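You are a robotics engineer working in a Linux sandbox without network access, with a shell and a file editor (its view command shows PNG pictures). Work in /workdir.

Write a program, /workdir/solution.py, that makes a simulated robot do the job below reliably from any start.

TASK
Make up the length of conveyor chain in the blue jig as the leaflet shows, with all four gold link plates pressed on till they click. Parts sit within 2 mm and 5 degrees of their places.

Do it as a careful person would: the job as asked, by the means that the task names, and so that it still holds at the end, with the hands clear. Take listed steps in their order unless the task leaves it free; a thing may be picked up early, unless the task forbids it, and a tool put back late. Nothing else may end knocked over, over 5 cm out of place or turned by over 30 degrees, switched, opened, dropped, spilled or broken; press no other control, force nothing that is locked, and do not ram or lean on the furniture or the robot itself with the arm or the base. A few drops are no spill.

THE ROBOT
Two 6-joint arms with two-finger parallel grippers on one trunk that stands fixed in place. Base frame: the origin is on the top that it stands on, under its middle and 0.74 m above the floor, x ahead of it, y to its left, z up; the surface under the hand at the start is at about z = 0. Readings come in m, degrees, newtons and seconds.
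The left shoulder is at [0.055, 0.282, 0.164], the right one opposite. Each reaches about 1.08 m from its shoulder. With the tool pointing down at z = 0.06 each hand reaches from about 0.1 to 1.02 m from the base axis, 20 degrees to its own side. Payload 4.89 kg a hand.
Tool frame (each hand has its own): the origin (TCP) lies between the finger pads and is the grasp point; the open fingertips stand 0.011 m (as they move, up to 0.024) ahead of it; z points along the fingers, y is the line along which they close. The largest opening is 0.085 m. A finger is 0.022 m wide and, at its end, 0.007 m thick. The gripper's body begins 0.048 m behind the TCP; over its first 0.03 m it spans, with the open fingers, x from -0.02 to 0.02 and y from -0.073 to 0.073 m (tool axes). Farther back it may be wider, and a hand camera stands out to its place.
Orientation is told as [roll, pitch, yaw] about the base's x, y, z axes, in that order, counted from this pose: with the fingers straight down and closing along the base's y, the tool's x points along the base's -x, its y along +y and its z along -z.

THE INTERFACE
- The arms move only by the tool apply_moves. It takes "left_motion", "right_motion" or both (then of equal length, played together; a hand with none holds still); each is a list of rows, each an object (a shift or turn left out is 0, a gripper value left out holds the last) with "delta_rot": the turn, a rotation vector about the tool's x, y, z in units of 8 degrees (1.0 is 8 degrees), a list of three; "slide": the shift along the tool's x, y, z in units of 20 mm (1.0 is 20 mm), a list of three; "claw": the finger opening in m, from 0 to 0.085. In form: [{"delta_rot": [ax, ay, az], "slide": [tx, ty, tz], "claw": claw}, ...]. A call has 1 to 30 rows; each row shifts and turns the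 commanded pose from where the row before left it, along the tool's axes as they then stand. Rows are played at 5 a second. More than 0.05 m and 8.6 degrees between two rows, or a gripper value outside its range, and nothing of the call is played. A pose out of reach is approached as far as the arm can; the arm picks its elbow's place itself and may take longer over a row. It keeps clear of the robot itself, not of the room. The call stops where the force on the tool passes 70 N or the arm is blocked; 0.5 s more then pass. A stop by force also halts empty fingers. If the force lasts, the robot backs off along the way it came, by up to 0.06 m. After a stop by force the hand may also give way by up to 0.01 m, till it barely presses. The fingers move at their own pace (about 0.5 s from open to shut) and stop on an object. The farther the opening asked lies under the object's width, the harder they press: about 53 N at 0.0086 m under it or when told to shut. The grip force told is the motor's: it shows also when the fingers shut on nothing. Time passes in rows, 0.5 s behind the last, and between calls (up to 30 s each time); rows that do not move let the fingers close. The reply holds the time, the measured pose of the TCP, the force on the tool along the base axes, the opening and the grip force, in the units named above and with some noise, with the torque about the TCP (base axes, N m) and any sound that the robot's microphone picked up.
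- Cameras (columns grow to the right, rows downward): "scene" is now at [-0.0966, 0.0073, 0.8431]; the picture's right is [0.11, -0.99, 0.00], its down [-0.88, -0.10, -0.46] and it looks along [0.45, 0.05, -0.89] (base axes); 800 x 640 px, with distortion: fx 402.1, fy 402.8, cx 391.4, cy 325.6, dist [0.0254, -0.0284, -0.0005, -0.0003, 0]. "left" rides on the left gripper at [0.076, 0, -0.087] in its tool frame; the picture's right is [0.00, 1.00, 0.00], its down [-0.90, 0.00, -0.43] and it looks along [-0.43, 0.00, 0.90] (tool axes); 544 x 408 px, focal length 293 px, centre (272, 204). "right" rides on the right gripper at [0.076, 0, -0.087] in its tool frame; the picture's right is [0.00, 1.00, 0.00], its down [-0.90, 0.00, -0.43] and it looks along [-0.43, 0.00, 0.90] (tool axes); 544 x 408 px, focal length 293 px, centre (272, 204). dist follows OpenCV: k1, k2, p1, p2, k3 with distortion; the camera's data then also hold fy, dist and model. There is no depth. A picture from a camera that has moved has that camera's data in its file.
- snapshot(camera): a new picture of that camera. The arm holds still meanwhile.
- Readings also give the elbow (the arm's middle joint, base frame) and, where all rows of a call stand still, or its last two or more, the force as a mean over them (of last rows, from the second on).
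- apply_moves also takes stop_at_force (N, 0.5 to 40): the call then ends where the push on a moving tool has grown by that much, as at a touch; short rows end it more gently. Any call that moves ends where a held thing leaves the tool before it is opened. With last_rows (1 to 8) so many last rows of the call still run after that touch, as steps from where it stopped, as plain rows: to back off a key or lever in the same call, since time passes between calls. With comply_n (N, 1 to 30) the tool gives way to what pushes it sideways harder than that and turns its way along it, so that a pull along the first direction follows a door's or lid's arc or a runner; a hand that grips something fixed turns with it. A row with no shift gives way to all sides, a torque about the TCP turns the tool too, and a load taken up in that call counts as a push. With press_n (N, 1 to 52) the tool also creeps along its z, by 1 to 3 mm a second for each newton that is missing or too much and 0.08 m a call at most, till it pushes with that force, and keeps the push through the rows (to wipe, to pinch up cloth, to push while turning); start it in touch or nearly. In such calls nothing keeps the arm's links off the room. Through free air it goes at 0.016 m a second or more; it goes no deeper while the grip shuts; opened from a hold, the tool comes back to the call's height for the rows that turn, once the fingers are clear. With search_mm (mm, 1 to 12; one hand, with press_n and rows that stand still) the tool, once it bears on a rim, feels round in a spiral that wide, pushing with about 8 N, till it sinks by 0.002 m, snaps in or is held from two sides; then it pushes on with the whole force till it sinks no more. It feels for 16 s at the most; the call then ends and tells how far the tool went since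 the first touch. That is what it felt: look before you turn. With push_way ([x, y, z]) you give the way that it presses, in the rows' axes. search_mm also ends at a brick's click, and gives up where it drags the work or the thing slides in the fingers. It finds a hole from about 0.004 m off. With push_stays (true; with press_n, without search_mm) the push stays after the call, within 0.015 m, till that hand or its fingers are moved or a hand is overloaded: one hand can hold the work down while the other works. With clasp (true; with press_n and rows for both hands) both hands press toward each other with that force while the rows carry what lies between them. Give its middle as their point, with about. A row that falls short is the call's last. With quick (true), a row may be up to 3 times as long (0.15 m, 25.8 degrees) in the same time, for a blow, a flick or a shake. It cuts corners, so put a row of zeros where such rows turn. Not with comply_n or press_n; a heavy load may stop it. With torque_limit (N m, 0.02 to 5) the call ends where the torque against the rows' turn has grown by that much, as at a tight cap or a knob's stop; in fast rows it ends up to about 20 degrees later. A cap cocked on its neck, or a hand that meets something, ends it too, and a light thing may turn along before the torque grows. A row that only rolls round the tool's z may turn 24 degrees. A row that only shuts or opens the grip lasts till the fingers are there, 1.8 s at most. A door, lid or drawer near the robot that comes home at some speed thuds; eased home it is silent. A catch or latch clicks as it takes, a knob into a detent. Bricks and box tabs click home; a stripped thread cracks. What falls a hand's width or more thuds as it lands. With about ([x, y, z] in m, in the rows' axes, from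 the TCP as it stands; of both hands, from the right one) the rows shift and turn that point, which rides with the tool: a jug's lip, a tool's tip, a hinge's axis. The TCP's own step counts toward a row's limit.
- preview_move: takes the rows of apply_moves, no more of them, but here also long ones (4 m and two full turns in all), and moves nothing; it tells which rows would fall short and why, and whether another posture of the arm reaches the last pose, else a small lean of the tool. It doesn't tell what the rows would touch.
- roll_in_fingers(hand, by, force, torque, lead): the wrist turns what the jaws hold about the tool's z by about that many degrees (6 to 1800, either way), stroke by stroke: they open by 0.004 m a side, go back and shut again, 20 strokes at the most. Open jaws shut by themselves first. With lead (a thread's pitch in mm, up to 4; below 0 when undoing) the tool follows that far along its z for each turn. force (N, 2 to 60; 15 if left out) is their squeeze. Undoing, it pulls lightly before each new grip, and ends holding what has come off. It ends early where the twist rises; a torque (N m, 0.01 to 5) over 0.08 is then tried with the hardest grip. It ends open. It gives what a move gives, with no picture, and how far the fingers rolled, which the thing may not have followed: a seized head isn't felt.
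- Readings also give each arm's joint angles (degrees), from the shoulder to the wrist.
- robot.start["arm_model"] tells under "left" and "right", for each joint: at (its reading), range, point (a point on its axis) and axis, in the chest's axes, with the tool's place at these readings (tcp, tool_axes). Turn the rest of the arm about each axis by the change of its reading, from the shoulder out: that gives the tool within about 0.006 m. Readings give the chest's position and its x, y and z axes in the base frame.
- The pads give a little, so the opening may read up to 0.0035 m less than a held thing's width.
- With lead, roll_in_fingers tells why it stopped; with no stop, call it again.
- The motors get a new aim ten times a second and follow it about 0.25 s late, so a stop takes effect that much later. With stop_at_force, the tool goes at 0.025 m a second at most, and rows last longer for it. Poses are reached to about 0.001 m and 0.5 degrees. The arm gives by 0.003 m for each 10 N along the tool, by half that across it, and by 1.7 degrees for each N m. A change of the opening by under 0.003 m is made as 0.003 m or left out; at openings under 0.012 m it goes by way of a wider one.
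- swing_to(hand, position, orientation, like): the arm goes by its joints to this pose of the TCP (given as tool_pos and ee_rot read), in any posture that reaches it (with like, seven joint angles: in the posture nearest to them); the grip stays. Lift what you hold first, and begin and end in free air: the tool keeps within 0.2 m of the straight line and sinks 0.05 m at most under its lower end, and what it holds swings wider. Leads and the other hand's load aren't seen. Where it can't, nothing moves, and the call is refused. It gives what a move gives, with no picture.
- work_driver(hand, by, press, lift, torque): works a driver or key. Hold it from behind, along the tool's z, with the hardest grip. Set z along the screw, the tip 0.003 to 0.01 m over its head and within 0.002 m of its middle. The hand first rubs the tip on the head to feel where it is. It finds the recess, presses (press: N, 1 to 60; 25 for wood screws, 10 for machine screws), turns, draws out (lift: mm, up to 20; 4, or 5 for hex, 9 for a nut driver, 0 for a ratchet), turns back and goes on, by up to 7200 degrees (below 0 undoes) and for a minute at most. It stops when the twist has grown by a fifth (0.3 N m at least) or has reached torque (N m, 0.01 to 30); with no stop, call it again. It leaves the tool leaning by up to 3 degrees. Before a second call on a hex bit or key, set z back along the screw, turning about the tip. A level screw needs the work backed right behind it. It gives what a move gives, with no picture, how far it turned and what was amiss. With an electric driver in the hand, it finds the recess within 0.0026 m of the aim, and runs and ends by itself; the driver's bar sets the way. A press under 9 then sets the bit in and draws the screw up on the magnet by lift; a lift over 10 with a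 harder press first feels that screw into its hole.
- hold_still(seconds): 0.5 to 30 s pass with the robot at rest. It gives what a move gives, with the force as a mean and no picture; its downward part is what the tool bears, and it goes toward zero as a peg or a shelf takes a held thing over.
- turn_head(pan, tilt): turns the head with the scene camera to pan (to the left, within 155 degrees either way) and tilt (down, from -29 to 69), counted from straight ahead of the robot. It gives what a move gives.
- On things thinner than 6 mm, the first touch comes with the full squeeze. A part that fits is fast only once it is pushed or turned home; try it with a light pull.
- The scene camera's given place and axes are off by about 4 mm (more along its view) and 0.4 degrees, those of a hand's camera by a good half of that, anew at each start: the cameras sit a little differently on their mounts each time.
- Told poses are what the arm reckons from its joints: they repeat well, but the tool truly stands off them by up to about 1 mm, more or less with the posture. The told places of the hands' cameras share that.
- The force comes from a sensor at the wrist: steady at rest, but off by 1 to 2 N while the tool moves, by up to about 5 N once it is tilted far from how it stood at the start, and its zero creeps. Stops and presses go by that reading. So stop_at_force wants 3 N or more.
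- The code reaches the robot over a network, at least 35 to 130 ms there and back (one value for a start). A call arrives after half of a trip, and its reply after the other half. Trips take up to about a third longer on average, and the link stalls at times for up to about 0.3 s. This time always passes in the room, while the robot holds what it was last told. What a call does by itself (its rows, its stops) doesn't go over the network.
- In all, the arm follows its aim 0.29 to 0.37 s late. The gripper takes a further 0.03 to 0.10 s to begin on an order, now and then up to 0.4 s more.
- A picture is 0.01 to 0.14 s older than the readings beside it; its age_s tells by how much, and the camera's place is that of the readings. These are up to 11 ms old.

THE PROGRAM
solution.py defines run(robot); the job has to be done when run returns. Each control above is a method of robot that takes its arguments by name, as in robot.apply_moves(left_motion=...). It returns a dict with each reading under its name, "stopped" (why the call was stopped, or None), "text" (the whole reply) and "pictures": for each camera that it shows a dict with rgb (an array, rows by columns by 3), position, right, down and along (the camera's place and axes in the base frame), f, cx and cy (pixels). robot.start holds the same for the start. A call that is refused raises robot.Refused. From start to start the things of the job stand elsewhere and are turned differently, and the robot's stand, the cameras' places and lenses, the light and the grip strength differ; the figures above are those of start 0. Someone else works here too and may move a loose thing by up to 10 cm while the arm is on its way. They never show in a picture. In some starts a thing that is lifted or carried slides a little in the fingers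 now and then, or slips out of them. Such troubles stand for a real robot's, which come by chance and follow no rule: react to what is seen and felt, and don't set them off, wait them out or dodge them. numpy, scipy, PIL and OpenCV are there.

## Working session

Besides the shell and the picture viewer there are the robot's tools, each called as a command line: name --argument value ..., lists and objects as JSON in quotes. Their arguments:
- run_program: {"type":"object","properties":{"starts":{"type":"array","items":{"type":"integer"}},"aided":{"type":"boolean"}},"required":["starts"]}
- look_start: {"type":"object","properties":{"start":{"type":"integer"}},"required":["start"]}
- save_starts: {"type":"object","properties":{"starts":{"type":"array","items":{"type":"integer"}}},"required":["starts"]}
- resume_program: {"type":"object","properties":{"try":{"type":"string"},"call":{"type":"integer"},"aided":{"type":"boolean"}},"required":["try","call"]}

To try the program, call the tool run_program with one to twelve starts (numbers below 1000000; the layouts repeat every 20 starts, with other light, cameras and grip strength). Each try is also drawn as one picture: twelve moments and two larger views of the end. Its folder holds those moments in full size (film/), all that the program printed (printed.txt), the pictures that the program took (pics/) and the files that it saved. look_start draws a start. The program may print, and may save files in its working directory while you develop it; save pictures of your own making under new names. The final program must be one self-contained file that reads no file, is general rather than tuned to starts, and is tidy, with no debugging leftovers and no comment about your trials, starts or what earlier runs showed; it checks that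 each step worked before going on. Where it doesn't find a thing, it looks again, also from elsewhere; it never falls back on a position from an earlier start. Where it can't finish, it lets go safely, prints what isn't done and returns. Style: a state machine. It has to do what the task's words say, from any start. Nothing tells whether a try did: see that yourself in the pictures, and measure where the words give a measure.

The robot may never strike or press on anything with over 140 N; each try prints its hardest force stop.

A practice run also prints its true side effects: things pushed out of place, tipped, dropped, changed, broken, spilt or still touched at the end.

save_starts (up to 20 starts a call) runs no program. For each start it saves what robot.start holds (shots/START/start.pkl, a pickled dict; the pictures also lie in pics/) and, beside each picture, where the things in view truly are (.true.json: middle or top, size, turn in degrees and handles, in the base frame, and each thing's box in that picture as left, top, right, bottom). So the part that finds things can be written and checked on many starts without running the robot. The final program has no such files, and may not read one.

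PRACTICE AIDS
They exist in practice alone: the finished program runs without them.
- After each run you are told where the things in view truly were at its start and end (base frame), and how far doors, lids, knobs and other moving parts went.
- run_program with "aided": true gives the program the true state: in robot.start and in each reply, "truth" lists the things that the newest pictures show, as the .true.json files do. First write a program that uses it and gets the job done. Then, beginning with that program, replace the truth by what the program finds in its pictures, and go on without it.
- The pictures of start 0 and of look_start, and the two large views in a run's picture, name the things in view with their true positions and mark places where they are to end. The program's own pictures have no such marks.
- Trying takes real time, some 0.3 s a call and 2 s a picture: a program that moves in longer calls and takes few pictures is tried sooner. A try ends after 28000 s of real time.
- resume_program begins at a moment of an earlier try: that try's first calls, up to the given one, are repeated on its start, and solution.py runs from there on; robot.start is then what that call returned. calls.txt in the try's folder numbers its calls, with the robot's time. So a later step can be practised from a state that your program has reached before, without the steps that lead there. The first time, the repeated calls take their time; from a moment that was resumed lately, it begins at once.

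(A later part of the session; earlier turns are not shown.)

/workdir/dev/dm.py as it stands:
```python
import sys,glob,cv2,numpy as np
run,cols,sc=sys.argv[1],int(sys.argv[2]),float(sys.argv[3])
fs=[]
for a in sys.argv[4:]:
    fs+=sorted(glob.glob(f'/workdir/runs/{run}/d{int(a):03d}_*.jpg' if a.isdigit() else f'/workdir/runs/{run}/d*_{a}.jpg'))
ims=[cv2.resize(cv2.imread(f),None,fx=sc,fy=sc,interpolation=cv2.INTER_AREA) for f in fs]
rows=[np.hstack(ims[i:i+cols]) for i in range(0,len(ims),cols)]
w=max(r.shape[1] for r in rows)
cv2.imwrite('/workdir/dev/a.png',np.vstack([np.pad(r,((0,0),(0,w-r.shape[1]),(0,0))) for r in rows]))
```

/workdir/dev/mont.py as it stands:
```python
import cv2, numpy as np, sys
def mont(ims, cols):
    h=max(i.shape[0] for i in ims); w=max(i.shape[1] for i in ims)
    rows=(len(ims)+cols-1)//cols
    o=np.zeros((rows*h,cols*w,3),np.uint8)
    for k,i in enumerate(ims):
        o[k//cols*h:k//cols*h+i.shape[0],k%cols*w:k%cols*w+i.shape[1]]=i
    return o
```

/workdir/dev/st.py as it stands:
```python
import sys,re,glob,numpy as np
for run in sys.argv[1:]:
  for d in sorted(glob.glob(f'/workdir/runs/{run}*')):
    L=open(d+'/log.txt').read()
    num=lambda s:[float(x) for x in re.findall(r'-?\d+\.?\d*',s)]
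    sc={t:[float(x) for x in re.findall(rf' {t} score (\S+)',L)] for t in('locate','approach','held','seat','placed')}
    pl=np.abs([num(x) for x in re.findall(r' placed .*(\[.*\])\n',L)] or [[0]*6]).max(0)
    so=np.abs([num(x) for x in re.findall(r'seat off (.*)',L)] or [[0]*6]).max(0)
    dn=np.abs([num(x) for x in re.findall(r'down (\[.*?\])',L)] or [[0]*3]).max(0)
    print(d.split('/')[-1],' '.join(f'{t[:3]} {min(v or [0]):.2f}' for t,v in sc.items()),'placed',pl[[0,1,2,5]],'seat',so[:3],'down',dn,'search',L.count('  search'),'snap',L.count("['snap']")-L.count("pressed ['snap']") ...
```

View /workdir/dev/a.png

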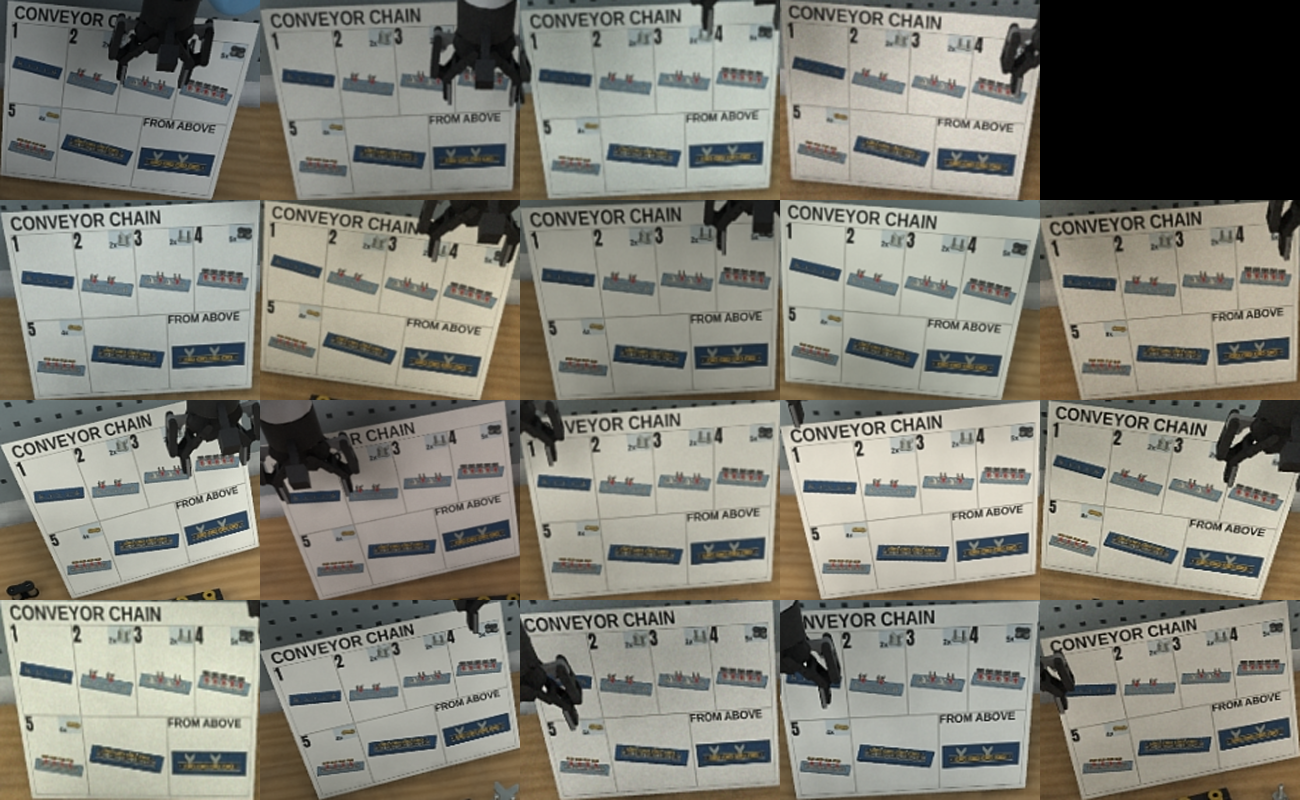

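run_program --starts '[13,15,16,17,18,19,21,22,23,25,40]'

```text
start 13: the program ran to its end; ended at 660 s after 437 calls; force stops 0; side effects: none; picture: runs/026_start13/film.png
truly, at the start (base frame, m): roller link middle [0.367, 0.217, 0.014], turned 112.0 degrees; roller link middle [0.359, 0.335, 0.014], turned 88.0 degrees; roller link middle [0.19, 0.295, 0.014], turned 91.0 degrees; roller link middle [0.062, 0.149, 0.014], turned -106.0 degrees; roller link middle [0.23, 0.408, 0.014], turned -132.0 degrees; carrier link middle [0.214, -0.262, 0.02], turned 171.0 degrees; pin link middle [0.385, -0.253, 0.02], turned 108.0 degrees; carrier link middle [0.543, -0.392, 0.02], turned 13.0 degrees; pin link middle [0.331, -0.409, 0.02], turned 73.0 degrees; link plate middle [0.439, 0.075, 0.016], turned -7.0 degrees; link plate middle [0.432, 0.018, 0.016], turned -7.0 degrees; link plate middle [0.425, -0.04, 0.016], turned -7.0 degrees; link plate middle [0.418, -0.098, 0.016], turned -7.0 degrees; leaflet middle [0.626, 0.054, 0.133], turned -81.0 degrees; plate rest middle [0.429, -0.011, 0.007], turned -97.0 degrees
truly, at the end (base frame, m): roller link middle [0.26, 0.117, 0.03], turned 90.0 degrees; roller link middle [0.26, -0.073, 0.03], turned 90.0 degrees; roller link middle [0.259, -0.01, 0.03], turned 90.0 degrees; roller link middle [0.259, 0.054, 0.03], turned -90.0 degrees; roller link middle [0.26, -0.137, 0.03], turned -90.0 degrees; carrier link middle [0.282, 0.086, 0.032], turned -90.0 degrees; pin link middle [0.26, 0.022, 0.032], turned 90.0 degrees; carrier link middle [0.283, -0.041, 0.032], turned -90.0 degrees; pin link middle [0.26, -0.105, 0.032], turned 90.0 degrees; link plate middle [0.26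, 0.086, 0.047], turned 90.0 degrees; link plate middle [0.26, 0.022, 0.047], turned 90.0 degrees; link plate middle [0.26, -0.041, 0.047], turned 90.0 degrees; link plate middle [0.26, -0.105, 0.047], turned 90.0 degrees
The chain is made up, with all four plates clicked on.

start 15: the program ran to its end; ended at 732 s after 472 calls; force stops 0; side effects: none; picture: runs/026_start15/film.png
truly, at the start (base frame, m): roller link middle [0.291, 0.233, 0.014], turned 142.0 degrees; roller link middle [0.116, 0.24, 0.014], turned -58.0 degrees; roller link middle [0.397, 0.158, 0.014], turned -24.0 degrees; roller link middle [0.389, 0.338, 0.014], turned 8.0 degrees; roller link middle [0.366, 0.228, 0.014], turned 118.0 degrees; carrier link middle [0.349, -0.297, 0.02], turned 156.0 degrees; pin link middle [0.193, -0.253, 0.02], turned -80.0 degrees; carrier link middle [0.468, -0.249, 0.02], turned -144.0 degrees; pin link middle [0.376, -0.188, 0.02], turned 67.0 degrees; link plate middle [0.405, 0.077, 0.016], turned 0.0 degrees; link plate middle [0.405, 0.019, 0.016], turned 0.0 degrees; link plate middle [0.405, -0.039, 0.016], turned 0.0 degrees; link plate middle [0.405, -0.097, 0.016], turned 0.0 degrees; leaflet middle [0.631, 0.056, 0.133], turned -95.0 degrees; plate rest middle [0.405, -0.01, 0.007], turned -90.0 degrees
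truly, at the end (base frame, m): roller link middle [0.26, 0.117, 0.03], turned 91.0 degrees; roller link middle [0.261, -0.073, 0.03], turned -90.0 degrees; roller link middle [0.26, 0.054, 0.03], turned -90.0 degrees; roller link middle [0.26, -0.137, 0.03], turned -90.0 degrees; roller link middle [0.26, -0.01, 0.03], turned 90.0 degrees; carrier link middle [0.283, -0.041, 0.032], turned -90.0 degrees; pin link middle [0.261, -0.105, 0.032], turned -90.0 degrees; carrier link middle [0.283, 0.085, 0.032], turned -90.0 degrees; pin link middle [0.26, 0.022, 0.032], turned 90.0 degrees; link plate middle [0.26, 0.086, 0.047], turned -90.0 degrees; link plate middle [0.26, 0.022, 0.047], turned 90.0 degrees; link plate middle [0.261, -0.041, 0.047], turned 90.0 degrees; link plate middle [0.261, -0.105, 0.047], turned 90.0 degrees
carrier link 1: the left camera's sights of the jig do not agree
roller link 5: it does not sit right
The chain is made up, with all four plates clicked on.

start 16: the program ran to its end; ended at 830 s after 490 calls; force stops 0; side effects: none; picture: runs/026_start16/film.png
truly, at the start (base frame, m): roller link middle [0.375, 0.14, 0.014], turned 68.0 degrees; roller link middle [0.121, 0.166, 0.014], turned 91.0 degrees; roller link middle [0.218, 0.187, 0.014], turned -61.0 degrees; roller link middle [0.476, 0.256, 0.014], turned 49.0 degrees; roller link middle [0.12, 0.013, 0.014], turned -126.0 degrees; carrier link middle [0.244, -0.378, 0.02], turned -92.0 degrees; pin link middle [0.112, -0.255, 0.02], turned -179.0 degrees; carrier link middle [0.426, -0.207, 0.02], turned -113.0 degrees; pin link middle [0.293, -0.546, 0.02], turned -80.0 degrees; link plate middle [0.394, 0.061, 0.016], turned 2.0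 degrees; link plate middle [0.396, 0.003, 0.016], turned 2.0 degrees; link plate middle [0.398, -0.055, 0.016], turned 2.0 degrees; link plate middle [0.399, -0.113, 0.016], turned 2.0 degrees; leaflet middle [0.621, -0.056, 0.133], turned -85.0 degrees; plate rest middle [0.397, -0.026, 0.007], turned -88.0 degrees
truly, at the end (base frame, m): roller link middle [0.26, -0.047, 0.03], turned 91.0 degrees; roller link middle [0.26, -0.174, 0.03], turned 91.0 degrees; roller link middle [0.26, -0.11, 0.03], turned -91.0 degrees; roller link middle [0.26, -0.237, 0.03], turned -91.0 degrees; roller link middle [0.26, 0.017, 0.03], turned -90.0 degrees; carrier link middle [0.283, -0.142, 0.032], turned -90.0 degrees; pin link middle [0.261, -0.079, 0.032], turned -90.0 degrees; carrier link middle [0.283, -0.015, 0.032], turned -90.0 degrees; pin link middle [0.26, -0.206, 0.032], turned -90.0 degrees; link plate middle [0.26, -0.206, 0.047], turned -90.0 degrees; link plate middle [0.26, -0.015, 0.047], turned -90.0 degrees; link plate middle [0.261, -0.079, 0.047], turned -90.0 degrees; link plate middle [0.26, -0.142, 0.047], turned -90.0 degrees
roller link 1: the fingers did not get hold of it
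roller link 2: it does not sit right
roller link 2: it does not lie where it seemed to
The chain is made up, with all four plates clicked on.

start 17: the program ran to its end; ended at 645 s after 431 calls; force stops 0; side effects: none; picture: runs/026_start17/film.png
truly, at the start (base frame, m): roller link middle [0.21, 0.093, 0.014], turned -49.0 degrees; roller link middle [0.526, 0.123, 0.014], turned 87.0 degrees; roller link middle [0.435, 0.284, 0.014], turned 170.0 degrees; roller link middle [0.115, 0.062, 0.014], turned -140.0 degrees; roller link middle [0.224, 0.246, 0.014], turned -22.0 degrees; carrier link middle [0.249, -0.286, 0.02], turned 14.0 degrees; pin link middle [0.201, -0.199, 0.02], turned 138.0 degrees; carrier link middle [0.486, -0.209, 0.02], turned 11.0 degrees; pin link middle [0.214, -0.114, 0.02], turned -140.0 degrees; link plate middle [0.451, 0.16, 0.016], turned 1.0 degrees; link plate middle [0.452, 0.102, 0.016], turned 1.0 degrees; link plate middle [0.452, 0.044, 0.016], turned 1.0 degrees; link plate middle [0.453, -0.014, 0.016], turned 1.0 degrees; leaflet middle [0.676, 0.068, 0.133], turned -96.0 degrees; plate rest middle [0.452, 0.073, 0.007], turned -89.0 degrees
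truly, at the end (base frame, m): roller link middle [0.311, 0.104, 0.03], turned -90.0 degrees; roller link middle [0.31, -0.023, 0.03], turned 90.0 degrees; roller link middle [0.31, -0.087, 0.03], turned 89.0 degrees; roller link middle [0.31, 0.04, 0.03], turned 89.0 degrees; roller link middle [0.31, 0.167, 0.03], turned 90.0 degrees; carrier link middle [0.333, 0.009, 0.032], turned -90.0 degrees; pin link middle [0.311, -0.055, 0.032], turned 90.0 degrees; carrier link middle [0.333, 0.136, 0.032], turned -90.0 degrees; pin link middle [0.311, 0.072, 0.032], turned -90.0 degrees; link plate middle [0.31, 0.136, 0.047], turned 90.0 degrees; link plate middle [0.311, 0.072, 0.047], turned 90.0 degrees; link plate middle [0.311, -0.055, 0.047], turned 90.0 degrees; link plate middle [0.31, 0.009, 0.047], turned 90.0 degrees
The chain is made up, with all four plates clicked on.

start 18: the program ran to its end; ended at 627 s after 433 calls; force stops 0; side effects: none; picture: runs/026_start18/film.png
truly, at the start (base frame, m): roller link middle [0.394, 0.225, 0.014], turned 130.0 degrees; roller link middle [0.13, 0.262, 0.014], turned -162.0 degrees; roller link middle [0.255, 0.295, 0.014], turned -92.0 degrees; roller link middle [0.12, 0.04, 0.014], turned -100.0 degrees; roller link middle [0.339, 0.335, 0.014], turned -3.0 degrees; carrier link middle [0.199, -0.122, 0.02], turned 64.0 degrees; pin link middle [0.225, -0.266, 0.02], turned -4.0 degrees; carrier link middle [0.193, -0.345, 0.02], turned 164.0 degrees; pin link middle [0.501, -0.338, 0.02], turned 73.0 degrees; link plate middle [0.485, 0.069, 0.016], turned -7.0 degrees; link plate middle [0.478, 0.012, 0.016], turned -7.0 degrees; link plate middle [0.471, -0.046, 0.016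], turned -7.0 degrees; link plate middle [0.463, -0.103, 0.016], turned -7.0 degrees; leaflet middle [0.666, 0.011, 0.133], turned -87.0 degrees; plate rest middle [0.474, -0.017, 0.007], turned -97.0 degrees
truly, at the end (base frame, m): roller link middle [0.31, 0.067, 0.03], turned 91.0 degrees; roller link middle [0.311, -0.123, 0.03], turned 90.0 degrees; roller link middle [0.311, -0.06, 0.03], turned -90.0 degrees; roller link middle [0.311, 0.004, 0.03], turned -90.0 degrees; roller link middle [0.31, -0.187, 0.03], turned -91.0 degrees; carrier link middle [0.333, 0.035, 0.032], turned -90.0 degrees; pin link middle [0.311, -0.028, 0.032], turned 90.0 degrees; carrier link middle [0.333, -0.092, 0.032], turned -90.0 degrees; pin link middle [0.311, -0.155, 0.032], turned 90.0 degrees; link plate middle [0.311, -0.155, 0.047], turned -90.0 degrees; link plate middle [0.31, 0.035, 0.047], turned 90.0 degrees; link plate middle [0.311, -0.028, 0.047], turned 90.0 degrees; link plate middle [0.311, -0.092, 0.047], turned 90.0 degrees
The chain is made up, with all four plates clicked on.

start 19: the program ran to its end; ended at 689 s after 474 calls; force stops 0; side effects: none; picture: runs/026_start19/film.png
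truly, at the start (base frame, m): roller link middle [0.197, -0.01, 0.014], turned 15.0 degrees; roller link middle [0.355, 0.18, 0.014], turned -154.0 degrees; roller link middle [0.376, 0.346, 0.014], turned 106.0 degrees; roller link middle [0.575, 0.259, 0.014], turned -132.0 degrees; roller link middle [0.419, 0.238, 0.014], turned 180.0 degrees; carrier link middle [0.287, -0.315, 0.02], turned -122.0 degrees; pin link middle [0.484, -0.311, 0.02], turned -13.0 degrees; carrier link middle [0.398, -0.384, 0.02], turned -11.0 degrees; pin link middle [0.476, -0.226, 0.02], turned -180.0 degrees; link plate middle [0.471, 0.062, 0.016], turned 7.0 degrees; link plate middle [0.478, 0.004, 0.016], turned 7.0 degrees; link plate middle [0.484, -0.053, 0.016], turned 7.0 degrees; link plate middle [0.491, -0.111, 0.016], turned 7.0 degrees; leaflet middle [0.661, -0.073, 0.133], turned -86.0 degrees; plate rest middle [0.481, -0.025, 0.007], turned -83.0 degrees
truly, at the end (base frame, m): roller link middle [0.31, 0.003, 0.03], turned 90.0 degrees; roller link middle [0.31, 0.067, 0.03], turned 90.0 degrees; roller link middle [0.31, -0.187, 0.03], turned 89.0 degrees; roller link middle [0.31, -0.124, 0.03], turned 90.0 degrees; roller link middle [0.31, -0.061, 0.03], turned 90.0 degrees; carrier link middle [0.333, 0.035, 0.032], turned -90.0 degrees; pin link middle [0.31, -0.156, 0.032], turned 90.0 degrees; carrier link middle [0.333, -0.092, 0.032], turned -90.0 degrees; pin link middle [0.31, -0.029, 0.032], turned -90.0 degrees; link plate middle [0.31, 0.035, 0.047], turned -90.0 degrees; link plate middle [0.31, -0.029, 0.047], turned -90.0 degrees; link plate middle [0.31, -0.092, 0.047], turned -90.0 degrees; link plate middle [0.31, -0.156, 0.047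], turned -90.0 degrees
carrier link 1: the right camera did not get a clear sight of the jig
carrier link 1: the right camera did not get a clear sight of the jig
The chain is made up, with all four plates clicked on.

start 21: the program ran to its end; ended at 753 s after 470 calls; force stops 0; side effects: none; picture: runs/026_start21/film.png
truly, at the start (base frame, m): roller link middle [0.37, 0.408, 0.014], turned 118.0 degrees; roller link middle [0.167, 0.185, 0.014], turned 86.0 degrees; roller link middle [0.172, 0.081, 0.014], turned 139.0 degrees; roller link middle [0.057, 0.242, 0.014], turned -32.0 degrees; roller link middle [0.475, 0.146, 0.014], turned 179.0 degrees; carrier link middle [0.224, -0.318, 0.02], turned -155.0 degrees; pin link middle [0.189, -0.061, 0.02], turned 101.0 degrees; carrier link middle [0.36, -0.378, 0.02], turned -86.0 degrees; pin link middle [0.445, -0.237, 0.02], turned -102.0 degrees; link plate middle [0.456, 0.064, 0.016], turned 7.0 degrees; link plate middle [0.464, 0.007, 0.016], turned 7.0 degrees; link plate middle [0.471, -0.051, 0.016], turned 7.0 degrees; link plate middle [0.478, -0.108, 0.016], turned 7.0 degrees; leaflet middle [0.695, 0.122, 0.133], turned -85.0 degrees; plate rest middle [0.467, -0.022, 0.007], turned -83.0 degrees
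truly, at the end (base frame, m): roller link middle [0.31, -0.087, 0.03], turned 89.0 degrees; roller link middle [0.31, 0.167, 0.03], turned 90.0 degrees; roller link middle [0.311, 0.104, 0.03], turned 90.0 degrees; roller link middle [0.311, -0.023, 0.03], turned -90.0 degrees; roller link middle [0.311, 0.04, 0.03], turned -90.0 degrees; carrier link middle [0.333, 0.135, 0.032], turned -90.0 degrees; pin link middle [0.311, -0.055, 0.032], turned 90.0 degrees; carrier link middle [0.333, 0.008, 0.032], turned -90.0 degrees; pin link middle [0.311, 0.072, 0.032], turned -90.0 degrees; link plate middle [0.311, 0.135, 0.047], turned 90.0 degrees; link plate middle [0.311, 0.072, 0.047], turned 90.0 degrees; link plate middle [0.311, 0.008, 0.047], turned 90.0 degrees; link plate middle [0.311, -0.055, 0.047], turned 90.0 degrees
carrier link 1: the left camera's sights of the jig do not agree
pin link 1: it does not lie where it seemed to
The chain is made up, with all four plates clicked on.

start 22: the program ran to its end; ended at 600 s after 424 calls; force stops 0; side effects: none; picture: runs/026_start22/film.png
truly, at the start (base frame, m): roller link middle [0.524, 0.293, 0.014], turned -9.0 degrees; roller link middle [0.144, -0.082, 0.014], turned 171.0 degrees; roller link middle [0.238, 0.055, 0.014], turned 126.0 degrees; roller link middle [0.314, 0.3, 0.014], turned 158.0 degrees; roller link middle [0.488, 0.169, 0.014], turned 61.0 degrees; carrier link middle [0.375, -0.268, 0.02], turned 94.0 degrees; pin link middle [0.459, -0.299, 0.02], turned 86.0 degrees; carrier link middle [0.322, -0.401, 0.02], turned 60.0 degrees; pin link middle [0.244, -0.132, 0.02], turned 77.0 degrees; link plate middle [0.443, 0.04, 0.016], turned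 2.0 degrees; link plate middle [0.445, -0.018, 0.016], turned 2.0 degrees; link plate middle [0.447, -0.076, 0.016], turned 2.0 degrees; link plate middle [0.449, -0.134, 0.016], turned 2.0 degrees; leaflet middle [0.647, -0.054, 0.133], turned -92.0 degrees; plate rest middle [0.446, -0.047, 0.007], turned -88.0 degrees
truly, at the end (base frame, m): roller link middle [0.31, -0.187, 0.03], turned -91.0 degrees; roller link middle [0.31, 0.004, 0.03], turned -90.0 degrees; roller link middle [0.31, 0.067, 0.03], turned 90.0 degrees; roller link middle [0.31, -0.123, 0.03], turned 90.0 degrees; roller link middle [0.31, -0.06, 0.03], turned 89.0 degrees; carrier link middle [0.333, 0.035, 0.032], turned -90.0 degrees; pin link middle [0.311, -0.155, 0.032], turned 90.0 degrees; carrier link middle [0.333, -0.092, 0.032], turned -90.0 degrees; pin link middle [0.311, -0.028, 0.032], turned 90.0 degrees; link plate middle [0.31, 0.035, 0.047], turned 90.0 degrees; link plate middle [0.311, -0.028, 0.047], turned 90.0 degrees; link plate middle [0.31, -0.092, 0.047], turned 90.0 degrees; link plate middle [0.311, -0.155, 0.047], turned 90.0 degrees
The chain is made up, with all four plates clicked on.

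start 23: the program ran to its end; ended at 733 s after 449 calls; force stops 0; side effects: none; picture: runs/026_start23/film.png
truly, at the start (base frame, m): roller link middle [0.265, 0.327, 0.014], turned 100.0 degrees; roller link middle [0.357, 0.274, 0.014], turned 31.0 degrees; roller link middle [0.308, 0.198, 0.014], turned -177.0 degrees; roller link middle [0.217, 0.003, 0.014], turned -162.0 degrees; roller link middle [0.451, 0.219, 0.014], turned 51.0 degrees; carrier link middle [0.508, -0.455, 0.02], turned 42.0 degrees; pin link middle [0.172, -0.284, 0.02], turned -62.0 degrees; carrier link middle [0.299, -0.318, 0.02], turned -137.0 degrees; pin link middle [0.419, -0.369, 0.02], turned 176.0 degrees; link plate middle [0.451, 0.127, 0.016], turned 8.0 degrees; link plate middle [0.459, 0.07, 0.016], turned 8.0 degrees; link plate middle [0.467, 0.012, 0.016], turned 8.0 degrees; link plate middle [0.474, -0.045, 0.016], turned 8.0 degrees; leaflet middle [0.662, -0.024, 0.133], turned -99.0 degrees; plate rest middle [0.463, 0.041, 0.007], turned -82.0 degrees
truly, at the end (base frame, m): roller link middle [0.31, -0.187, 0.03], turned 89.0 degrees; roller link middle [0.311, -0.123, 0.03], turned -90.0 degrees; roller link middle [0.31, 0.003, 0.03], turned 90.0 degrees; roller link middle [0.31, 0.067, 0.03], turned -90.0 degrees; roller link middle [0.31, -0.06, 0.03], turned -90.0 degrees; carrier link middle [0.333, -0.091, 0.032], turned -90.0 degrees; pin link middle [0.31, -0.028, 0.032], turned -90.0 degrees; carrier link middle [0.333, 0.035, 0.032], turned -90.0 degrees; pin link middle [0.311, -0.155, 0.032], turned -90.0 degrees; link plate middle [0.311, -0.155, 0.047], turned 90.0 degrees; link plate middle [0.31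, 0.035, 0.047], turned 90.0 degrees; link plate middle [0.31, -0.028, 0.047], turned 90.0 degrees; link plate middle [0.311, -0.091, 0.047], turned 90.0 degrees
roller link 1: it does not lie where it seemed to
The chain is made up, with all four plates clicked on.

start 25: the program ran to its end; ended at 658 s after 438 calls; force stops 0; side effects: none; picture: runs/026_start25/film.png
truly, at the start (base frame, m): roller link middle [0.24, 0.053, 0.014], turned 128.0 degrees; roller link middle [0.21, 0.187, 0.014], turned -152.0 degrees; roller link middle [0.473, 0.255, 0.014], turned -148.0 degrees; roller link middle [0.148, 0.253, 0.014], turned 13.0 degrees; roller link middle [0.388, 0.488, 0.014], turned -87.0 degrees; carrier link middle [0.364, -0.254, 0.02], turned -168.0 degrees; pin link middle [0.202, -0.307, 0.02], turned 122.0 degrees; carrier link middle [0.297, -0.466, 0.02], turned 133.0 degrees; pin link middle [0.207, -0.081, 0.02], turned -28.0 degrees; link plate middle [0.479, 0.162, 0.016], turned -11.0 degrees; link plate middle [0.468, 0.105, 0.016], turned -11.0 degrees; link plate middle [0.458, 0.048, 0.016], turned -11.0 degrees; link plate middle [0.447, -0.009, 0.016], turned -11.0 degrees; leaflet middle [0.667, 0.052, 0.133], turned -88.0 degrees; plate rest middle [0.463, 0.077, 0.007], turned -101.0 degrees
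truly, at the end (base frame, m): roller link middle [0.31, 0.103, 0.03], turned 91.0 degrees; roller link middle [0.31, 0.167, 0.03], turned -90.0 degrees; roller link middle [0.311, -0.024, 0.03], turned -89.0 degrees; roller link middle [0.311, 0.039, 0.03], turned 89.0 degrees; roller link middle [0.31, -0.087, 0.03], turned 89.0 degrees; carrier link middle [0.333, 0.135, 0.032], turned -90.0 degrees; pin link middle [0.311, -0.056, 0.032], turned 90.0 degrees; carrier link middle [0.333, 0.008, 0.032], turned -90.0 degrees; pin link middle [0.311, 0.071, 0.032], turned -90.0 degrees; link plate middle [0.311, -0.056, 0.047], turned -90.0 degrees; link plate middle [0.31, 0.135, 0.047], turned -90.0 degrees; link plate middle [0.311, 0.071, 0.047], turned -90.0 degrees; link plate middle [0.31, 0.008, 0.047], turned -90.0 degrees
The chain is made up, with all four plates clicked on.

start 40: the program ran to its end; ended at 807 s after 502 calls; force stops 0; side effects: none; picture: runs/026_start40/film.png
truly, at the start (base frame, m): roller link middle [0.195, 0.066, 0.014], turned 16.0 degrees; roller link middle [0.217, 0.149, 0.014], turned -173.0 degrees; roller link middle [0.615, 0.288, 0.014], turned 36.0 degrees; roller link middle [0.253, 0.268, 0.014], turned -24.0 degrees; roller link middle [0.347, 0.426, 0.014], turned 41.0 degrees; carrier link middle [0.433, -0.18, 0.02], turned -48.0 degrees; pin link middle [0.118, -0.201, 0.02], turned 69.0 degrees; carrier link middle [0.259, -0.345, 0.02], turned 175.0 degrees; pin link middle [0.185, -0.052, 0.02], turned -65.0 degrees; link plate middle [0.491, 0.15, 0.016], turned -3.0 degrees; link plate middle [0.489, 0.092, 0.016], turned -3.0 degrees; link plate middle [0.486, 0.034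, 0.016], turned -3.0 degrees; link plate middle [0.483, -0.024, 0.016], turned -3.0 degrees; leaflet middle [0.677, -0.07, 0.133], turned -92.0 degrees; plate rest middle [0.487, 0.063, 0.007], turned -93.0 degrees
truly, at the end (base frame, m): roller link middle [0.311, 0.104, 0.03], turned 91.0 degrees; roller link middle [0.31, 0.167, 0.03], turned -90.0 degrees; roller link middle [0.31, -0.024, 0.03], turned 89.0 degrees; roller link middle [0.31, 0.04, 0.03], turned -91.0 degrees; roller link middle [0.31, -0.087, 0.03], turned -89.0 degrees; carrier link middle [0.333, 0.135, 0.032], turned -90.0 degrees; pin link middle [0.31, -0.055, 0.032], turned 90.0 degrees; carrier link middle [0.333, 0.008, 0.032], turned -90.0 degrees; pin link middle [0.311, 0.072, 0.032], turned -90.0 degrees; link plate middle [0.31, 0.135, 0.047], turned 90.0 degrees; link plate middle [0.31, -0.055, 0.047], turned 90.0 degrees; link plate middle [0.311, 0.072, 0.047], turned 90.0 degrees; link plate middle [0.31, 0.008, 0.047], turned 90.0 degrees
carrier link 1: the left camera's sights of the jig do not agree
roller link 1: stopped in row 5 (left hand): the held thing left the tool; the commanded pose is now
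LOST at [215.7 150.4  91. ] 319.7
link plate 1: stopped in row 7 (right hand): the held thing left the tool; the commanded pose is now
LOST at [395.6 148.8  87.8] 561.7
The chain is made up, with all four plates clicked on.
```

```bash
cd /workdir; python dev/st.py 026 | cut -c1-200; for s in 15 19 21 40; do echo == $s; grep -E "^calib|camera" runs/026_start$s/log.txt | cut -c1-190; done
```

```text
026_start13 loc 0.81 app 0.81 hel 0.76 sea 0.59 pla 0.67 placed [0.67 0.68 0.35 1.25] seat [0.71 0.67 0.66] down [0.73 0.95 3.32] search 2 snap 4 press [21, 20, 40, 32]
026_start15 loc 0.26 app 0.78 hel 0.65 sea 0.60 pla 0.51 placed [0.47 0.66 0.44 0.38] seat [1.02 0.4  0.58] down [0.81 0.63 1.48] search 0 snap 4 press [36, 41, 31, 29]
026_start16 loc 0.29 app 0.74 hel 0.60 sea 0.70 pla 0.47 placed [0.6  0.59 0.27 0.44] seat [0.67 0.47 0.5 ] down [0.58 0.57 3.66] search 1 snap 4 press [34, 21, 34, 25]
026_start17 loc 0.81 app 0.83 hel 0.78 sea 0.69 pla 0.63 placed [0.5  0.43 0.56 0.26] seat [0.84 0.65 0.63] down [0.88 0.65 1.5 ] search 0 snap 4 press [31, 32, 36, 22]
026_start18 loc 0.79 app 0.81 hel 0.70 sea 0.72 pla 0.64 placed [0.49 0.55 0.32 0.59] seat [0.54 0.86 0.78] down [0.5  0.75 3.53] search 1 snap 4 press [21, 28, 21, 39]
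026_start19 loc 0.80 app 0.84 hel 0.78 sea 0.71 pla 0.70 placed [0.28 0.62 0.33 0.4 ] seat [0.53 0.34 0.52] down [0.46 0.48 2.34] search 0 snap 4 press [30, 22, 28, 38]
026_start21 loc 0.67 app 0.73 hel 0.62 sea 0.55 pla 0.52 placed [0.66 1.1  1.8  0.45] seat [1.18 0.9  1.53] down [0.81 0.76 5.01] search 2 snap 4 press [24, 27, 34, 35]
026_start22 loc 0.77 app 0.78 hel 0.72 sea 0.66 pla 0.63 placed [0.57 0.7  0.56 0.6 ] seat [0.61 0.54 0.54] down [0.9  0.72 3.18] search 2 snap 4 press [21, 35, 32, 24]
026_start23 loc 0.18 app 0.84 hel 0.77 sea 0.70 pla 0.65 placed [0.39 0.51 0.48 0.17] seat [0.28 0.6  0.64] down [0.62 0.78 1.88] search 0 snap 4 press [20, 21, 36, 37]
026_start25 loc 0.74 app 0.76 hel 0.72 sea 0.66 pla 0.57 placed [0.47 0.65 0.25 0.53] seat [0.46 0.47 0.48] down [0.72 0.71 1.84] search 0 snap 4 press [31, 36, 26, 27]
026_start40 loc 0.72 app 0.56 hel 0.71 sea 0.47 pla 0.62 placed [0.67 1.12 0.86 1.27] seat [1.39 0.76 1.64] down [0.91 1.15 3.93] search 1 snap 4 press [41, 32, 21, 26]
== 15
calib left [-1.31  0.1   1.33  0.28  0.62 -0.42] [259.88  -8.76   0.33] -89.41 1.75 [0.89 0.72 0.65 0.72 0.74]
calib left [-2.63  1.16  1.68  0.61  0.9  -0.63] [259.92  -9.38   0.69] -89.15 1.33 [0.89 0.72 0.7  0.9  0.76]
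calib left [-2.62  1.13  1.98  0.51  0.89 -0.74] [259.95  -9.81   1.33] -89.06 1.80 [0.89 0.72 0.91 0.9  0.85]
carrier link 1: the left camera's sights of the jig do not agree
calib left [-2.17  1.24  1.68  0.75  1.04 -0.47] [259.77  -9.62   0.01] -89.36 2.84 [0.91 0.72 0.67 0.9  0.73]
calib left [ 0.77 -1.02  3.83  0.15  0.25  0.06] [259.64  -9.95  -0.38] -90.02 0.75 [0.91 0.87 0.93 0.89 0.75]
calib left [ 1.05 -1.08  4.08  0.08  0.11 -0.02] [259.75 -10.17  -0.11] -89.96 0.33 [0.91 0.88 0.92 0.9  0.84]
calib right [-3.58  3.15  0.76 -0.19  0.07  0.06] [260.5  -10.43   0.51] -90.13 0.41 [0.88 0.88 0.91 0.9  0.84]
calib right [-3.56  3.15  0.76 -0.18  0.06  0.06] [260.5  -10.43   0.5 ] -90.13 0.41 [0.88 0.88 0.91 0.9  0.84]
calib right [-3.57  3.16  0.75 -0.18  0.07  0.06] [260.5  -10.44   0.5 ] -90.13 0.41 [0.89 0.88 0.91 0.9  0.84]
== 19
calib left [-0.28  0.65 -0.13  0.02 -0.09  0.13] [310.05 -59.72  -0.3 ] -90.00 0.29 [0.87 0.87 0.89 0.85 0.88]
calib left [-0.28  0.66 -0.14  0.03 -0.09  0.13] [310.04 -59.72  -0.29] -90.00 0.29 [0.87 0.87 0.89 0.85 0.88]
calib left [-0.27  0.66 -0.13  0.02 -0.09  0.13] [310.04 -59.72  -0.29] -90.01 0.29 [0.88 0.87 0.89 0.85 0.88]
carrier link 1: the right camera did not get a clear sight of the jig
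carrier link 1: the right camera did not get a clear sight of the jig
calib right [ 1.89  4.35 -0.77  0.39  0.07  0.78] [310.39 -60.16  -0.27] -90.84 1.72 [0.64 0.6  0.56 0.64 0.68]
calib right [ 0.9   1.59 -1.89 -0.52  0.04  0.22] [310.04 -59.95  -0.75] -90.28 1.37 [0.88 0.65 0.91 0.84 0.66]
calib right [ 0.83  3.02 -3.84 -0.2  -0.1  -0.1 ] [309.9  -60.01   0.11] -89.94 0.34 [0.88 0.89 0.92 0.87 0.89]
== 21
calib left [-1.89  3.12  3.67  0.46  0.06 -0.04] [308.9   41.28   1.17] -89.83 2.51 [0.72 0.7  0.58 0.88 0.71]
calib left [-2.95  3.06  3.33  0.33  0.28 -0.17] [309.08  40.93   1.96] -89.69 1.55 [0.91 0.73 0.72 0.74 0.77]
calib left [-3.49  4.17  3.5   0.71  0.43 -0.22] [309.04  40.77   2.13] -89.61 1.59 [0.91 0.73 0.75 0.87 0.77]
carrier link 1: the left camera's sights of the jig do not agree
calib left [ 4.43  0.93  2.55 -0.53 -1.06  1.16] [309.12  40.47   1.49] -91.52 1.71 [0.7  0.7  0.57 0.68 0.5 ]
calib left [ 1.08  1.65  3.78 -0.02 -0.29  0.83] [309.1   40.11   1.02] -90.92 1.38 [0.73 0.71 0.67 0.72 0.77]
calib left [-0.52  3.84  3.98  0.73  0.07  0.65] [309.02  40.17   1.23] -90.67 1.20 [0.9  0.68 0.65 0.88 0.77]
calib right [-1.27  0.27 -3.2  -0.24  0.06 -0.04] [309.74  38.84   0.46] -90.04 0.60 [0.88 0.9  0.6  0.9  0.77]
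calib right [-1.15  0.22 -3.3  -0.19  0.   -0.08] [309.71  38.73   0.14] -90.00 0.32 [0.88 0.9  0.92 0.9  0.84]
calib right [-1.16  0.22 -3.31 -0.19  0.01 -0.08] [309.71  38.73   0.13] -90.00 0.32 [0.87 0.9  0.92 0.9  0.84]
== 40
calib left [-0.48  0.7  -1.17  0.51 -0.1  -0.  ] [309.65  41.86   1.8 ] -89.68 2.42 [0.88 0.7  0.7  0.75 0.71]
calib left [ 0.17 -0.13 -0.08  0.25 -0.31 -0.04] [309.59  41.46   1.74] -89.75 1.65 [0.88 0.72 0.68 0.75 0.78]
calib left [-0.68  0.78  0.25  0.56 -0.04 -0.1 ] [309.53  41.15   2.06] -89.64 1.56 [0.88 0.73 0.78 0.87 0.79]
carrier link 1: the left camera's sights of the jig do not agree
calib left [ 2.36 -0.03 -0.65  0.25 -0.33  0.82] [309.61  40.55   1.98] -90.77 1.50 [0.89 0.74 0.69 0.76 0.76]
calib left [ 2.29  1.12 -0.37  0.61 -0.42  0.77] [309.56  40.54   2.41] -90.70 1.16 [0.89 0.73 0.77 0.9  0.76]
calib left [ 1.83  1.12 -0.26  0.58 -0.37  0.67] [309.59  40.43   2.62] -90.59 1.39 [0.89 0.73 0.77 0.9  0.77]
calib right [ 0.19 -1.02  0.85 -0.05 -0.12  0.05] [310.01  40.04  -0.13] -89.96 0.33 [0.89 0.86 0.9  0.89 0.88]
calib right [ 0.17 -1.01  0.84 -0.04 -0.12  0.05] [310.01  40.04  -0.14] -89.96 0.34 [0.89 0.86 0.9  0.88 0.88]
calib right [ 0.17 -1.01  0.84 -0.04 -0.12  0.05] [310.02  40.03  -0.13] -89.96 0.32 [0.89 0.86 0.9  0.89 0.88]
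```

```bash
cd /workdir; ls runs/026_start21/pics | head -40 | tr '\n' ' '; echo; cat runs/026_start21/pics/$(ls runs/026_start21/pics | grep left.json | sed -n 2p); echo; cat dev/core.py; grep -E "jig score" runs/026_start21/log.txt | cut -c1-160
```

```text
000_left.json 000_left.png 000_right.json 000_right.png 000_scene.json 000_scene.png 011_scene.json 011_scene.png 016_left.json 016_left.png 020_left.json 020_left.png 023_left.json 023_left.png 027_left.json 027_left.png 030_left.json 030_left.png 040_scene.json 040_scene.png 046_left.json 046_left.png 050_left.json 050_left.png 053_left.json 053_left.png 057_left.json 057_left.png 060_left.json 060_left.png 069_right.json 069_right.png 073_right.json 073_right.png 076_right.json 076_right.png 080_right.json 080_right.png 083_right.json 083_right.png 
{"position": [0.3068, -0.1382, 0.1733], "right": [-1.0, -0.0034, 0.0012], "down": [-0.0025, 0.9017, 0.4324], "along": [-0.0026, 0.4324, -0.9017], "f": 293.0, "cx": 272.0, "cy": 204.0, "age_s": 0.022}
import glob,pickle,json,sys
sys.path.insert(0,'/workdir/dev')
exec(compile(''.join(open(f).read() for f in sorted(glob.glob('/workdir/src/*.py'))),'core_src','exec'))
from mont import mont
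np.set_printoptions(precision=2,suppress=True,linewidth=170)
def pic(path):
    if path.endswith('pkl'): return list(pickle.load(open(path,'rb'))['pictures'].values())[0]
    d=json.load(open(path[:-4]+'.json')); d['rgb']=cv2.imread(path)[...,::-1].copy(); return d
NOM=np.eye(4); NOM[:3,:3]=np.array([[0,1,0],[-.9027,0,-.4303],[-.4303,0,.9027]]).T; NOM[:3,3]=[.076,0,-.087]
def hview(path,err=np.eye(4),opening=0.085):
    v=View(pic(path)); v.tool=v.pose@inverse(NOM); v.pose=v.pose@err; v.screens=[(finger_shape(opening),v.tool)]; return v
def draw(v,items,sc=2,crop=None,gain=None):
    im=v.image[...,::-1]; im=np.clip(im*(gain or 130/np.percentile(im,70)),0,255).astype(np.uint8)
    im=cv2.resize(im,None,fx=sc,fy=sc,interpolation=cv2.INTER_CUBIC); allp=[]
    for sh,pose in items:
        P,T=v.outline(sh,pose)
        if len(P)==0: continue
        px,n,o,s=v.edges_near(pose,P,T,1.5); allp.append(px)
        for u,a,b in zip(px,o,s): cv2.circle(im,tuple(np.round((u+.5)*sc-.5).astype(int)),1,(0,255,0) if abs(a)<.75 and b>1.2*v.faint else (0,0,255),-1)
    if crop and allp:
        c=np.vstack(allp); c=(c.min(0)+c.max(0))/2; c=np.clip(c,crop/2,v.size-crop/2); x,y=((c-crop/2)*sc).astype(int); im=im[y:y+crop*sc,x:x+crop*sc]
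    return np.ascontiguousarray(im[::-1,::-1] if v.size[0]<600 else im)
  #1 jig score 0.91 n 302 at [308.61  39.54   2.78] yaw -89.5 tilt 0.7 [ 1.22 -0.44  0.65 -0.28 -0.85  0.06]
  #2 jig score 0.73 n 322 at [309.91  41.14   0.62] yaw -89.5 tilt 0.1 [-0.36  0.87 -1.51  0.1  -0.21  0.13]
  #3 jig score 0.79 n 304 at [308.53  39.66   3.64] yaw -89.4 tilt 0.8 [ 1.09 -0.53  1.51 -0.44  0.21  0.2 ]
  #4 jig score 0.88 n 290 at [309.07  40.73   2.95] yaw -89.6 tilt 0.6 [0.04 0.02 0.81 0.   0.31 0.01]
  #5 jig score 0.77 n 324 at [308.92  41.29   2.47] yaw -89.8 tilt 0.3 [-0.52 -0.13  0.33  0.21 -0.02 -0.23]
  #6 jig score 0.91 n 308 at [308.47  39.52   2.12] yaw -90.5 tilt 0.8 [ 0.65 -0.55  0.89 -0.46 -0.63  0.13]
  #7 jig score 0.68 n 328 at [309.42  40.42   0.4 ] yaw -90.7 tilt 0.5 [-0.25  0.4  -0.83 -0.3   0.14 -0.03]
  #8 jig score 0.90 n 312 at [308.05  41.6    3.47] yaw -90.6 tilt 0.9 [-1.42 -0.99  2.23 -0.76  0.27  0.1 ]
  #9 jig score 0.88 n 290 at [309.24  40.81   2.4 ] yaw -90.5 tilt 0.6 [-0.64  0.21  1.17  0.21  0.55  0.13]
  #10 jig score 0.77 n 321 at [309.12  39.51   1.95] yaw -90.7 tilt 0.2 [ 0.66  0.11  0.71  0.3   0.15 -0.07]
  #11 jig score 0.88 n 294 at [309.75  38.81   0.5 ] yaw -90.0 tilt 0.3 [-0.07  0.04  0.36 -0.14 -0.18  0.04]
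  #12 jig score 0.90 n 343 at [309.65  38.74   0.31] yaw -90.0 tilt 0.2 [-0.   -0.06  0.18  0.13  0.05  0.02]
  #13 jig score 0.92 n 340 at [309.77  38.67   0.07] yaw -90.0 tilt 0.1 [ 0.06  0.06 -0.06 -0.08 -0.03  0.02]
  #14 jig score 0.90 n 295 at [309.64  38.85  -0.33] yaw -90.0 tilt 0.2 [-0.12 -0.07 -0.46 -0.3   0.02 -0.01]
  #15 jig score 0.84 n 344 at [309.75  38.72   0.04] yaw -90.0 tilt 0.4 [ 0.01  0.04 -0.09  0.31  0.02 -0.02]
```

```bash
cd /workdir; python dev/dm.py 026_start21 3 0.9 6 7 8 9 10 15
```

```text
(no output)
```

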